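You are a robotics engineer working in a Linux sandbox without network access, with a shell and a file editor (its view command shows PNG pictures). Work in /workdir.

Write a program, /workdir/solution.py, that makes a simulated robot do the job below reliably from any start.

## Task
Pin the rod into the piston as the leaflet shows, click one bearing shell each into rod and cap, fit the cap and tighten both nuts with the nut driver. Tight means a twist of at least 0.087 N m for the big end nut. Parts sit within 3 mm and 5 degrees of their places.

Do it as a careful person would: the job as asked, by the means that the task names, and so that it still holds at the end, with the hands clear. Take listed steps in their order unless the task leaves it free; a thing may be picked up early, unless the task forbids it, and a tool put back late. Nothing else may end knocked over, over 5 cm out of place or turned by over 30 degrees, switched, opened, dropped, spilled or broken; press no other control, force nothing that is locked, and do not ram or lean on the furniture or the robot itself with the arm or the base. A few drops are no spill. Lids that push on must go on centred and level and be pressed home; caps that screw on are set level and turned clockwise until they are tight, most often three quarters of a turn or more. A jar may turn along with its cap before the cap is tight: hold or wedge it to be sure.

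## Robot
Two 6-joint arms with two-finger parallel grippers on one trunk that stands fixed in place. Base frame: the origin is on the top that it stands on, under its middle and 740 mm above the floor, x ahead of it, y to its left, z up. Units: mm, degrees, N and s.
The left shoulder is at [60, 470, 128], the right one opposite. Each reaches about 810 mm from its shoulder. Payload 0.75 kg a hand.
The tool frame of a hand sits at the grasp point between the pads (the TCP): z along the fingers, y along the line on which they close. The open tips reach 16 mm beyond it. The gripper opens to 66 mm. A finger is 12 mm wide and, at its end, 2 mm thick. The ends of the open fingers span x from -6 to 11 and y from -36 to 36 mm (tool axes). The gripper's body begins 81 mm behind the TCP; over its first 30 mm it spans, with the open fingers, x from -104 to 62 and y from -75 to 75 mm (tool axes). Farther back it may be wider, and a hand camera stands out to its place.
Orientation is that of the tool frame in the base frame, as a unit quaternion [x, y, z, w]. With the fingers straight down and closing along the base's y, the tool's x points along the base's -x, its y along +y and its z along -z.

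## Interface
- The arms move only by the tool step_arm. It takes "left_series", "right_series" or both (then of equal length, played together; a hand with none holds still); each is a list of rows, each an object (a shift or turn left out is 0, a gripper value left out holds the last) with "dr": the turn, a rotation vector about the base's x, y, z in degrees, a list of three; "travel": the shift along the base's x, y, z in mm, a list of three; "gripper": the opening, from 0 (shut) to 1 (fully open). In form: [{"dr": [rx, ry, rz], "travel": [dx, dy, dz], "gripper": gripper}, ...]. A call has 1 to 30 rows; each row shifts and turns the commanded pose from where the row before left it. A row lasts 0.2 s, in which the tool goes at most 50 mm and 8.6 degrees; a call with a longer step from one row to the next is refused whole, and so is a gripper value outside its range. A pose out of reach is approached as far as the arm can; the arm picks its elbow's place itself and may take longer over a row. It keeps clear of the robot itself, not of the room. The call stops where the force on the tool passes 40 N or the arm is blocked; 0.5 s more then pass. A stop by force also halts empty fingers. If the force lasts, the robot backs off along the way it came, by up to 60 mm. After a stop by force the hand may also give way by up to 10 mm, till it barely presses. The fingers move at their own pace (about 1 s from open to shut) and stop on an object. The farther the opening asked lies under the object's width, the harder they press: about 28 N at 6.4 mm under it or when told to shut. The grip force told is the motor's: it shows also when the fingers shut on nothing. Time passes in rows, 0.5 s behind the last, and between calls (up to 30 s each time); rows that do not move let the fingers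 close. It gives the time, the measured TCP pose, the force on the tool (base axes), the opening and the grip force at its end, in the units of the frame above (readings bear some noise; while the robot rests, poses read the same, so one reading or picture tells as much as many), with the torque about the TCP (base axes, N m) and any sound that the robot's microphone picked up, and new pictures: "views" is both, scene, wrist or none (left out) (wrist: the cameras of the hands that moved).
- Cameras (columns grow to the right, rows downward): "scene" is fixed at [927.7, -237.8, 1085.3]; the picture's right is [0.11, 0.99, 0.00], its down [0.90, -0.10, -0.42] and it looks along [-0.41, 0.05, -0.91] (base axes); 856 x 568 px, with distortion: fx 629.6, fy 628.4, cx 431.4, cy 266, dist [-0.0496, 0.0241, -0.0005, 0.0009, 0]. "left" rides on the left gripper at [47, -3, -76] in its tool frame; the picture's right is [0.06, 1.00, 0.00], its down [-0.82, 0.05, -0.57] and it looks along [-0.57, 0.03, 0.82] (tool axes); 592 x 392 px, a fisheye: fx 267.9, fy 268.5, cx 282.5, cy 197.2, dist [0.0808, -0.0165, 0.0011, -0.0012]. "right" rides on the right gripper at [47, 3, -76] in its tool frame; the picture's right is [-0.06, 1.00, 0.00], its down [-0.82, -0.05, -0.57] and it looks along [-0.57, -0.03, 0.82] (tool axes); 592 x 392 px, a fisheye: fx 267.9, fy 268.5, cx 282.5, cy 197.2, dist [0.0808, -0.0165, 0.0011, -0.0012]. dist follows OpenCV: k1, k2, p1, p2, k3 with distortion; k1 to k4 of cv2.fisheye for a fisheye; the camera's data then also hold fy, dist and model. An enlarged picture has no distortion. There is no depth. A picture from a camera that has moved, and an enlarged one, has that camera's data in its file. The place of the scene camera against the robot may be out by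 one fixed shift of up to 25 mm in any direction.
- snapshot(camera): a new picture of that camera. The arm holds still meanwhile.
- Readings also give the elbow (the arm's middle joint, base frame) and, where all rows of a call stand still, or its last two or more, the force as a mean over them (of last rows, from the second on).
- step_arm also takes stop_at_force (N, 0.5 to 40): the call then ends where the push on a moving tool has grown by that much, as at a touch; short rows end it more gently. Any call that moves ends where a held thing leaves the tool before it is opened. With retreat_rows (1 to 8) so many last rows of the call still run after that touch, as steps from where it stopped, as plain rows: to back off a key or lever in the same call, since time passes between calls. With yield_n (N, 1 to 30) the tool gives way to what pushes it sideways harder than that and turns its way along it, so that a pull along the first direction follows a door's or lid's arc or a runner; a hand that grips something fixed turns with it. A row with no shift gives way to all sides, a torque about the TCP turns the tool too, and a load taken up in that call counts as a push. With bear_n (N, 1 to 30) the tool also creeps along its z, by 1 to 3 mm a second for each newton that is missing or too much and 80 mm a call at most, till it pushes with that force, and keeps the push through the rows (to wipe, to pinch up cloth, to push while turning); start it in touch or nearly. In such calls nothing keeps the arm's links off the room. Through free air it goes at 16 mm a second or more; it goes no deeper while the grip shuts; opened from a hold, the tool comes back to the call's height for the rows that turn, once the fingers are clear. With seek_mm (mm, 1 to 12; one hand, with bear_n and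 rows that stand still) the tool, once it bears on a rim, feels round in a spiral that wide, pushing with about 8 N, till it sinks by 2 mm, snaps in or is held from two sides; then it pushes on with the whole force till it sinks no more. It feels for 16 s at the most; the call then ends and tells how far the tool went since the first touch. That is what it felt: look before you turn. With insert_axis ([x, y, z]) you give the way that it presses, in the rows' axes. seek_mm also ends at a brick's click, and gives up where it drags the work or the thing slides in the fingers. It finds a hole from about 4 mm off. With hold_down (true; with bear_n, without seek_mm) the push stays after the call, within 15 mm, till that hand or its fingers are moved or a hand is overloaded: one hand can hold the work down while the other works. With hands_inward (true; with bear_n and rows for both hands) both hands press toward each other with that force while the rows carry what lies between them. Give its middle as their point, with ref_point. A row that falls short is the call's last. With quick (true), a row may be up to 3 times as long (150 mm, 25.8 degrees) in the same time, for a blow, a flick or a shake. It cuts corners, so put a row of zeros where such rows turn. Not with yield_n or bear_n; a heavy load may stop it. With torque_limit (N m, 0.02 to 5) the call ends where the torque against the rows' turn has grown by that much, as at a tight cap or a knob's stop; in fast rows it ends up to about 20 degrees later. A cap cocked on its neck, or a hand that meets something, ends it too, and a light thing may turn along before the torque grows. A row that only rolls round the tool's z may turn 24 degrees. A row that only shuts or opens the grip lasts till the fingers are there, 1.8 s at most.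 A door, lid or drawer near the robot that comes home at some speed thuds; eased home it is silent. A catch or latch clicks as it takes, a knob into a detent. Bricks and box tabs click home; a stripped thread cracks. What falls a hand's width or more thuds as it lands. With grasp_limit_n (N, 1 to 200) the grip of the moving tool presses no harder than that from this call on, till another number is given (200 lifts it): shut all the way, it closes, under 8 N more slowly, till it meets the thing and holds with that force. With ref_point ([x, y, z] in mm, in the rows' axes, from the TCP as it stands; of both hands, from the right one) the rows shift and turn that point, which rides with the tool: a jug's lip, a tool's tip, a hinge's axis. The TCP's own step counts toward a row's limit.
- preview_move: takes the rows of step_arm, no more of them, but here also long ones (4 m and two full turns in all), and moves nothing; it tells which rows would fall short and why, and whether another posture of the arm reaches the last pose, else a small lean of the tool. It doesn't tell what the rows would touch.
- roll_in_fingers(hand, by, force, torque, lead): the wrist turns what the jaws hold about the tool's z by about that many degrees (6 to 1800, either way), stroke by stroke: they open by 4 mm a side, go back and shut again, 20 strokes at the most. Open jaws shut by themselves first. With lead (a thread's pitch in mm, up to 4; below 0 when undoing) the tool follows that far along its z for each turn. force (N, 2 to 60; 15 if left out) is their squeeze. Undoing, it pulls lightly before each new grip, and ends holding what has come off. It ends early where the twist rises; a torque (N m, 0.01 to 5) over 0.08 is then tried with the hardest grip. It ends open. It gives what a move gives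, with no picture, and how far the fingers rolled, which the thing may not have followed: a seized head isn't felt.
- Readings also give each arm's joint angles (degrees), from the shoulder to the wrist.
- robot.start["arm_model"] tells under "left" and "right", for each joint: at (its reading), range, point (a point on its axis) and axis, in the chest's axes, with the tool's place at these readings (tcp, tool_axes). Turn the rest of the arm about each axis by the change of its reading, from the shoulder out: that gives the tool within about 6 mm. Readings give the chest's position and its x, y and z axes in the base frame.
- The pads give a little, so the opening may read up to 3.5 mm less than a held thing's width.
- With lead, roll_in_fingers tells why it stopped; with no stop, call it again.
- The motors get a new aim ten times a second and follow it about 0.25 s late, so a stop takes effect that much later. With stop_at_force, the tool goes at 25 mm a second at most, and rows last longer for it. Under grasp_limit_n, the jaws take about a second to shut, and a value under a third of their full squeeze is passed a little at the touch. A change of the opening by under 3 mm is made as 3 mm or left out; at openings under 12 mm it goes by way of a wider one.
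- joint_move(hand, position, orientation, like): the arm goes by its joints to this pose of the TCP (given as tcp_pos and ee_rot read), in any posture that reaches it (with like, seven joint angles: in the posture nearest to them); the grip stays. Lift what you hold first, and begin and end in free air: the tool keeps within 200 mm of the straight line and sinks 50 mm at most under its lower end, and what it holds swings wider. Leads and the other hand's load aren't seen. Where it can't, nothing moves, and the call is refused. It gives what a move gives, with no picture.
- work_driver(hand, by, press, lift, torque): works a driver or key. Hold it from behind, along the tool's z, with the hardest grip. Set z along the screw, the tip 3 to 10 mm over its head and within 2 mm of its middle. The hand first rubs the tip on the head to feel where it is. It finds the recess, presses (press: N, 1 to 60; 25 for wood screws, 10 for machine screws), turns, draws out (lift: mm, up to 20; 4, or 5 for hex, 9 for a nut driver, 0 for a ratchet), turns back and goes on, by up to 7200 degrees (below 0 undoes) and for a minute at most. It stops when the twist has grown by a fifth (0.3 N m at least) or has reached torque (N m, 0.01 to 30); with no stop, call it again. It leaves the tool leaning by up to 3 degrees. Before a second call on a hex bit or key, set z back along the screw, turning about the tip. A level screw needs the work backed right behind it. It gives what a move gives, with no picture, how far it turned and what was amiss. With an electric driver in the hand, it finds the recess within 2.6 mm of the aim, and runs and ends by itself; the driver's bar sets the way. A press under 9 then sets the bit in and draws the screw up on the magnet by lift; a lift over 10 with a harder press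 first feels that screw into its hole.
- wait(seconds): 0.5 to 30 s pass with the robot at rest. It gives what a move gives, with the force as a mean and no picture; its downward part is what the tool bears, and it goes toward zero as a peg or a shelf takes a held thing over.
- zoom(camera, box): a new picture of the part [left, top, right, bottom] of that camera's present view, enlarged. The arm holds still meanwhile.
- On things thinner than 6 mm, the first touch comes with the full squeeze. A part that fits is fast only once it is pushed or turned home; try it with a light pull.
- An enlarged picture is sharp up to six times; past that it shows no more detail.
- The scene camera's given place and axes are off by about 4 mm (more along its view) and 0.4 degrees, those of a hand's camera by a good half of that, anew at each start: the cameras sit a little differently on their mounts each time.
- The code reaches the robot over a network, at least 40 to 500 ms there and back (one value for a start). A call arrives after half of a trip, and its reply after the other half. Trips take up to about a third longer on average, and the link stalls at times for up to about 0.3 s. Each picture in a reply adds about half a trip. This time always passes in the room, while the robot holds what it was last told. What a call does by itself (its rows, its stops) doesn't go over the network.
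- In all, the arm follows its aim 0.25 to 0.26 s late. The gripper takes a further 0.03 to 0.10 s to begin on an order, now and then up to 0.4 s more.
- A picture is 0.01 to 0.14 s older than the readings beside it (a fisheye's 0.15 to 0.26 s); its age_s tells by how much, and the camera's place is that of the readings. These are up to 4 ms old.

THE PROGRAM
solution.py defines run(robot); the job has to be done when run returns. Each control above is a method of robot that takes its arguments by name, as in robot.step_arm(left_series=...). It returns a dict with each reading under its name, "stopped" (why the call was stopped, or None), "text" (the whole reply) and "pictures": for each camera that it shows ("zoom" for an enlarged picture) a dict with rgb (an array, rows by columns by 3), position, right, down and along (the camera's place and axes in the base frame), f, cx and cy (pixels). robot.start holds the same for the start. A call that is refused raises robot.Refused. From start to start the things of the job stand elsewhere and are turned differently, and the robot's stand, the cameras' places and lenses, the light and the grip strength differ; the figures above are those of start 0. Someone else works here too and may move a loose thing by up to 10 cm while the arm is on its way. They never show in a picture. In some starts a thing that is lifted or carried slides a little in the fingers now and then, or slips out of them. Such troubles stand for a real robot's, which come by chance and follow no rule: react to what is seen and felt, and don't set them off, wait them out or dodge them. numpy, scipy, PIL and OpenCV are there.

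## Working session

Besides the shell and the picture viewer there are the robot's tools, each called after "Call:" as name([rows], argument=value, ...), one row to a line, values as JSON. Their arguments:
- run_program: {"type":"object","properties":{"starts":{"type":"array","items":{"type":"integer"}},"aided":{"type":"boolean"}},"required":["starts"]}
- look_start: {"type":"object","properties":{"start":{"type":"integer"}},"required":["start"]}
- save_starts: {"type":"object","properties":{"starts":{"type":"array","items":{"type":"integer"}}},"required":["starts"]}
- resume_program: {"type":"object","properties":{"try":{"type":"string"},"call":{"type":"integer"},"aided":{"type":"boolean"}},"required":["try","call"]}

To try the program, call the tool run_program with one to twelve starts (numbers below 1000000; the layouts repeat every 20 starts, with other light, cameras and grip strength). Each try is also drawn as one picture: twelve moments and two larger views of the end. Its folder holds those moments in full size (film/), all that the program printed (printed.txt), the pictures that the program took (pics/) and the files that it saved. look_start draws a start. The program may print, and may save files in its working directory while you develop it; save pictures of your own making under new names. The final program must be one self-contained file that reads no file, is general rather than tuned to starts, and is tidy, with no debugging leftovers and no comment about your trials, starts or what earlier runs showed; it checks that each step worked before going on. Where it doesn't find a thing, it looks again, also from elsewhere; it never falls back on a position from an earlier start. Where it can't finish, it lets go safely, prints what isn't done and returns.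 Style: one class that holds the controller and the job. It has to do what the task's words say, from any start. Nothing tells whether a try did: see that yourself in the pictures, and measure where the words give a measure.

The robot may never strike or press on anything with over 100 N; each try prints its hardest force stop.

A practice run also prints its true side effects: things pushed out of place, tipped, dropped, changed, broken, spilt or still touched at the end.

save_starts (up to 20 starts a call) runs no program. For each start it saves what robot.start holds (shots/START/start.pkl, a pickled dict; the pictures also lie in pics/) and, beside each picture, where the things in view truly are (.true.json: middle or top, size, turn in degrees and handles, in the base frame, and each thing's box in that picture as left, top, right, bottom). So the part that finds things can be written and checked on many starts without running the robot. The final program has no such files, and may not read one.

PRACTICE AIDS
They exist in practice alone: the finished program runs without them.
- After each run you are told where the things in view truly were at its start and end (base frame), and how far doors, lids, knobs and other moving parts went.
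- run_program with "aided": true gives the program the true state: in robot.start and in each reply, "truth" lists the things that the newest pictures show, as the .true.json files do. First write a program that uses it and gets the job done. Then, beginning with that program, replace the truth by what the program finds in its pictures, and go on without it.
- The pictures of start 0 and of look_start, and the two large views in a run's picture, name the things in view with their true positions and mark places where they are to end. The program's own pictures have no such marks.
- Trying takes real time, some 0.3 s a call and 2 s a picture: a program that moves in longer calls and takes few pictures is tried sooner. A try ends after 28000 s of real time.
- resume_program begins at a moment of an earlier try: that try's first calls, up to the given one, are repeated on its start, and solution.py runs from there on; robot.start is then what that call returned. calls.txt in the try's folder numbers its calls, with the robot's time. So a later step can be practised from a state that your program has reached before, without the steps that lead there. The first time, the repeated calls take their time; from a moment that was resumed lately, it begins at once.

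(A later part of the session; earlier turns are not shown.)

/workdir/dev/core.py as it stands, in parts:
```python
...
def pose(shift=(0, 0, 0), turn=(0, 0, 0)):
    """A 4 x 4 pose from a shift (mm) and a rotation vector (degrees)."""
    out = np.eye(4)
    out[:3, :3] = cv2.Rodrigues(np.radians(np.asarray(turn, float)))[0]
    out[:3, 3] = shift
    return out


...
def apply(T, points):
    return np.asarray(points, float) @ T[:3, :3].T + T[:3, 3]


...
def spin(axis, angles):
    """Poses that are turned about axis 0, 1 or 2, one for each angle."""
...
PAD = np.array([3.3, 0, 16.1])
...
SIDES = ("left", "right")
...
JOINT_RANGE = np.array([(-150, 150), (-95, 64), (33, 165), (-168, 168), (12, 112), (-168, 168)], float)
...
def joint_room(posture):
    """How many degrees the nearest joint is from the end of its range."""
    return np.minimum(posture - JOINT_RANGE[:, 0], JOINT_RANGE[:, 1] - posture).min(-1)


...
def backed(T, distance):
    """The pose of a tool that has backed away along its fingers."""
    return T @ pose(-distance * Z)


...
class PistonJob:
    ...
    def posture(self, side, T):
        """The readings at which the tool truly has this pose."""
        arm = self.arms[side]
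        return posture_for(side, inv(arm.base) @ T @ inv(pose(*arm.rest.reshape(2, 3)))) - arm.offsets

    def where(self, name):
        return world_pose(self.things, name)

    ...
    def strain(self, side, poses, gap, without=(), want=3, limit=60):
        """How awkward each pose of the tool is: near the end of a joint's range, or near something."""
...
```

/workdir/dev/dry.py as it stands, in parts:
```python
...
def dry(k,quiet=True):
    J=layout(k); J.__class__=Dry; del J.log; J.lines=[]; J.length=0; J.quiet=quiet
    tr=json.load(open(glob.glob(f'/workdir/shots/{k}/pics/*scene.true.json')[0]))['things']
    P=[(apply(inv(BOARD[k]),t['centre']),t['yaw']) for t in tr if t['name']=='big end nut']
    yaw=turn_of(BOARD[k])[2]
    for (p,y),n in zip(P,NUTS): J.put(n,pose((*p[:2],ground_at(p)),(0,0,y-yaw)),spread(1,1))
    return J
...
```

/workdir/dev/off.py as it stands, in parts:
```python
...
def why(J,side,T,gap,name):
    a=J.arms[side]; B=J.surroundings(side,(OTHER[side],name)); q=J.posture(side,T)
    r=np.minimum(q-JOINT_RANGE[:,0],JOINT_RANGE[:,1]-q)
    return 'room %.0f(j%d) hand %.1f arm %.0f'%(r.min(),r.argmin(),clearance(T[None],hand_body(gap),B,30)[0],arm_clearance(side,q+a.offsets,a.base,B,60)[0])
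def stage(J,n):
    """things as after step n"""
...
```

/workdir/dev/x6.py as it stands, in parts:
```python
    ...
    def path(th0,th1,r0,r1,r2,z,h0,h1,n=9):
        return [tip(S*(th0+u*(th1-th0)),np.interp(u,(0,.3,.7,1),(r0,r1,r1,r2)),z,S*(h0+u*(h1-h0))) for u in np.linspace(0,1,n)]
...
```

```bash
cd /workdir/dev; cat > /tmp/p17.py <<'E'
import sys; sys.path.insert(0,'/workdir/dev')
from dry import *
import core
core.JOINT_RANGE[1,1]=67; core.JOINT_RANGE[2,0]=27
def cp(point,gap,a):
    out = spin(2, a[:,0]) @ spin(1, 180-a[:,1]) @ spin(0, a[:,2]) @ spin(2, 180*(a[:,3]>0))
    R=out[:,:3,:3]
    low=np.abs(R[:,2,0])*4.9+np.abs(R[:,2,1])*(gap/2+0.4)
    c=PAD-np.sign(R[:,2,0])[:,None]*X*np.clip(a[:,4:5],0,4)-1.5*Z
    out[:, :3, 3] = point - np.einsum("nij,nj->ni", R, c)
    z=apply(out,PAD) if 0 else (R@PAD+out[:,:3,3])[:,2]
    out[:,2,3]+=point[2]+2.4-(z-low)
    return out
dice=np.random.default_rng(0)
for k,n in ((7,'nut 1'),(11,'nut 2'),(15,'nut 2'),(16,'nut 1'),(16,'nut 2')):
  J=dry(k); stage(J,6); p=J.where(n)[:3,3]; print('LAYOUT',k,n,p)
  for smax in (0,12,24):
    for side in SIDES:
        gap=16
        a=dice.uniform((0,0,-smax,-1,0),(360,65,smax,1,4),(40000,5))
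        a=a[joint_room(J.posture(side,cp(p,gap,a)))>-3][:2500]
        if not len(a): continue
        for sd in (6,3,1.5,0):
            a[:,2]=a[:,2].clip(-smax,smax)
            T=cp(p,gap,a); c=J.strain(side,T,gap,[n],limit=300)
            a=a[np.argsort(c)[:15]]
            if sd: a=np.r_[a,(a[:,None]+dice.normal(0,sd,(15,40,5))*[1,1,1,0,0.3]).reshape(-1,5)]
        T=cp(p,gap,a)[0]
        if c.min()<200: print('  ',smax,side,'%.1f'%c.min(),a[0].round(),why(J,side,T,gap,n),'| up',why(J,side,pose(15*Z)@T,gap,n),'| back',why(J,side,backed(T,30),gap,n))
E
python /tmp/p17.py; grep -n "nut 2" ../runs/057_start27/log.txt | grep "choose\|located" | tail -12 | cut -c1-190
```

```text
LAYOUT 7 nut 1 [ -32. -123.   15.]
   0 right 79.1 [19.  4.  0.  1. -0.] room 9(j5) hand -4.1 arm 29 | up room 9(j2) hand -3.8 arm 28 | back room 7(j2) hand -4.2 arm 28
   12 right 73.7 [13.  2. -3.  1.  0.] room 9(j2) hand -3.8 arm 28 | up room 7(j2) hand -3.8 arm 28 | back room 5(j2) hand -3.7 arm 28
   24 right 9.5 [181.  12.  22.   0.  -1.] room 4(j2) hand 0.8 arm 51 | up room 1(j2) hand 1.0 arm 51 | back room -2(j2) hand 2.7 arm 51
LAYOUT 11 nut 2 [139. 222.   0.]
   0 left 21.8 [352.  23.   0.  -1.   6.] room 4(j2) hand -0.6 arm 54 | up room 1(j2) hand 7.4 arm 55 | back room 10(j2) hand 5.7 arm 55
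   12 left 5.1 [-3. 19. 12. -1.  6.] room 6(j2) hand 1.4 arm 57 | up room 4(j2) hand 9.4 arm 56 | back room 13(j2) hand 4.3 arm 57
   24 left 1.4 [353.  20.  24.  -0.   8.] room 10(j1) hand 2.2 arm 56 | up room 11(j1) hand 10.3 arm 60 | back room 16(j1) hand 6.3 arm 60
LAYOUT 15 nut 2 [94.  2. 15.]
   0 left 172.1 [280.  60.   0.  -1.  -1.] room 1(j1) hand -7.3 arm 18 | up room 2(j1) hand -7.3 arm 27 | back room 8(j1) hand 7.9 arm 21
   0 right 85.0 [86. 58.  0. -0. -4.] room 1(j1) hand -4.1 arm 14 | up room 2(j1) hand -4.1 arm 21 | back room 7(j1) hand 1.6 arm 39
   12 left 116.5 [267.  57. -12.  -1.   1.] room 1(j1) hand -5.5 arm 23 | up room 2(j1) hand -5.5 arm 32 | back room 9(j1) hand 4.4 arm 27
   12 right 30.9 [100.  55.  12.  -1.  -1.] room 1(j1) hand -1.0 arm 14 | up room 2(j1) hand -1.0 arm 22 | back room 7(j1) hand 5.6 arm 40
   24 left 28.9 [252.  52. -24.  -0.  -0.] room 1(j1) hand -0.9 arm 30 | up room 2(j1) hand -0.9 arm 39 | back room 9(j1) hand 2.2 arm 37
   24 right 4.6 [115.  50.  24.  -0.   0.] room 2(j1) hand 2.3 arm 15 | up room 3(j1) hand 2.5 arm 24 | back room 8(j1) hand 7.3 arm 41
LAYOUT 16 nut 1 [  44.34 -126.5    15.  ]
   0 left 11.4 [234.  55.   0.  -0.  -0.] room 16(j1) hand 0.4 arm 60 | up room 17(j1) hand 2.6 arm 60 | back room 21(j1) hand 14.4 arm 60
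   0 right 50.4 [46. 21.  0. -0.  4.] room 22(j1) hand -2.3 arm 4 | up room 23(j1) hand 2.7 arm 7 | back room 25(j1) hand 0.7 arm 16
   12 left 10.7 [243.  54.  12.  -1.  -0.] room 13(j1) hand 0.5 arm 60 | up room 14(j1) hand 1.1 arm 60 | back room 18(j1) hand 18.2 arm 60
   12 right 15.8 [59. 10. 10. -1.  4.] room 23(j1) hand 0.2 arm 8 | up room 24(j1) hand 1.8 arm 11 | back room 27(j1) hand 1.6 arm 20
   24 left 4.8 [258.  50.  24.  -1.   0.] room 12(j1) hand 1.4 arm 60 | up room 14(j1) hand 1.5 arm 60 | back room 18(j1) hand 17.9 arm 60
   24 right 6.5 [295.  -0. -14.  -1.   3.] room 22(j1) hand 2.3 arm 4 | up room 23(j1) hand 3.5 arm 7 | back room 25(j1) hand 3.4 arm 15
LAYOUT 16 nut 2 [ 136.97 -104.58    0.  ]
   0 left 31.7 [213.  56.   0.  -1.  -6.] room 1(j1) hand -1.2 arm 60 | up room 3(j1) hand 4.1 arm 60 | back room 5(j1) hand 15.8 arm 60
   12 left 28.1 [199.  55. -12.  -0.  -1.] room 2(j1) hand -0.9 arm 60 | up room 3(j1) hand 5.0 arm 60 | back room 6(j1) hand 16.0 arm 60
   24 left 1.3 [352.   9.  24.  -1.   4.] room 12(j1) hand 2.2 arm 60 | up room 13(j1) hand 8.1 arm 60 | back room 18(j1) hand 15.4 arm 60
994:[1616 t3096] choose nut 2 NONE 0.0 0.1s
1027:[1669 t3215] located nut 2 [ -29.41 -131.78   15.      0.      0.    -96.69]
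1028:[1669 t3215] choose nut 2 NONE 0.0 0.1s
1041:[1692 t3261] located nut 2 [  -7.81 -202.48   20.03   41.64   82.84  -41.59]
1042:[1692 t3261] choose nut 2 NONE 0.0 0.1s
1058:[1712 t3298] located nut 2 [  -8.55 -202.38   20.06   40.63   83.18  -40.61]
1059:[1712 t3298] choose nut 2 NONE 0.0 0.1s
1071:[1728 t3327] located nut 2 [   0.25 -212.82   15.06    0.11    0.03  -43.94]
1072:[1728 t3327] choose nut 2 rs 15.1 10 tilt 25 head 106 x [-0.25  0.87  0.42] at [   3. -221.   33.] 0.1s
1101:[1765 t3362] located nut 2 [   2.08 -212.12   47.63    1.41    0.92  -44.01]
1102:[1765 t3362] choose nut 2 rs 14.8 10 tilt 26 head 105 x [-0.25  0.87  0.43] at [   4. -221.   67.] 0.0s
1114:[1776 t3377] choose nut 2 rd 5.1 10 tilt 44 head -4 x [-0.72  0.05 -0.69] at [ -90. -246.   34.] 0.1s
```

```bash
cd /workdir; wc -l src/*; ls dev
```

```text
   283 src/a_geometry.py
   210 src/b_models.py
   207 src/c_fit.py
   222 src/d_arm.py
   762 src/e_job.py
   404 src/f_steps.py
   447 src/g_leaflet.py
  2535 total
__pycache__
an1.py
an10.py
an11.py
an12.py
an2.py
an3.py
an4.py
an5.py
an6.py
an7.py
an8.py
an9.py
ba.py
ba1.py
ba2.py
cache
calls.py
cams0.pkl
cams1.pkl
cams1b.pkl
core.py
dial.py
dial2.py
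dial3.py
dry.py
dv.py
e3.py
ed.py
err_0.pkl
err_13.pkl
err_5.pkl
fing.pkl
fing.py
fit2.pkl
full.py
geo.py
kin.py
m1.py
m2.py
mv.py
off.py
plot.py
pmodel.py
rec.py
s1.py
st1.py
st2.py
study.py
t1.py
t_arm.py
t_ctl.py
t_ctl2.py
t_ctl3.py
t_ctl4.py
t_ctl5.py
t_err.py
t_err2.py
t_fing.py
t_mount.py
t_noise.py
t_scene.py
t_set.py
t_set2.py
t_set3.py
t_set4.py
t_zoom.py
tm.py
tools.py
tri0.py
tri1.py
tri2.py
x1.py
x2.py
x3.py
x4.py
x5.py
x6.py
x7.py
x8.py
x_collect.py
x_creep.py
```

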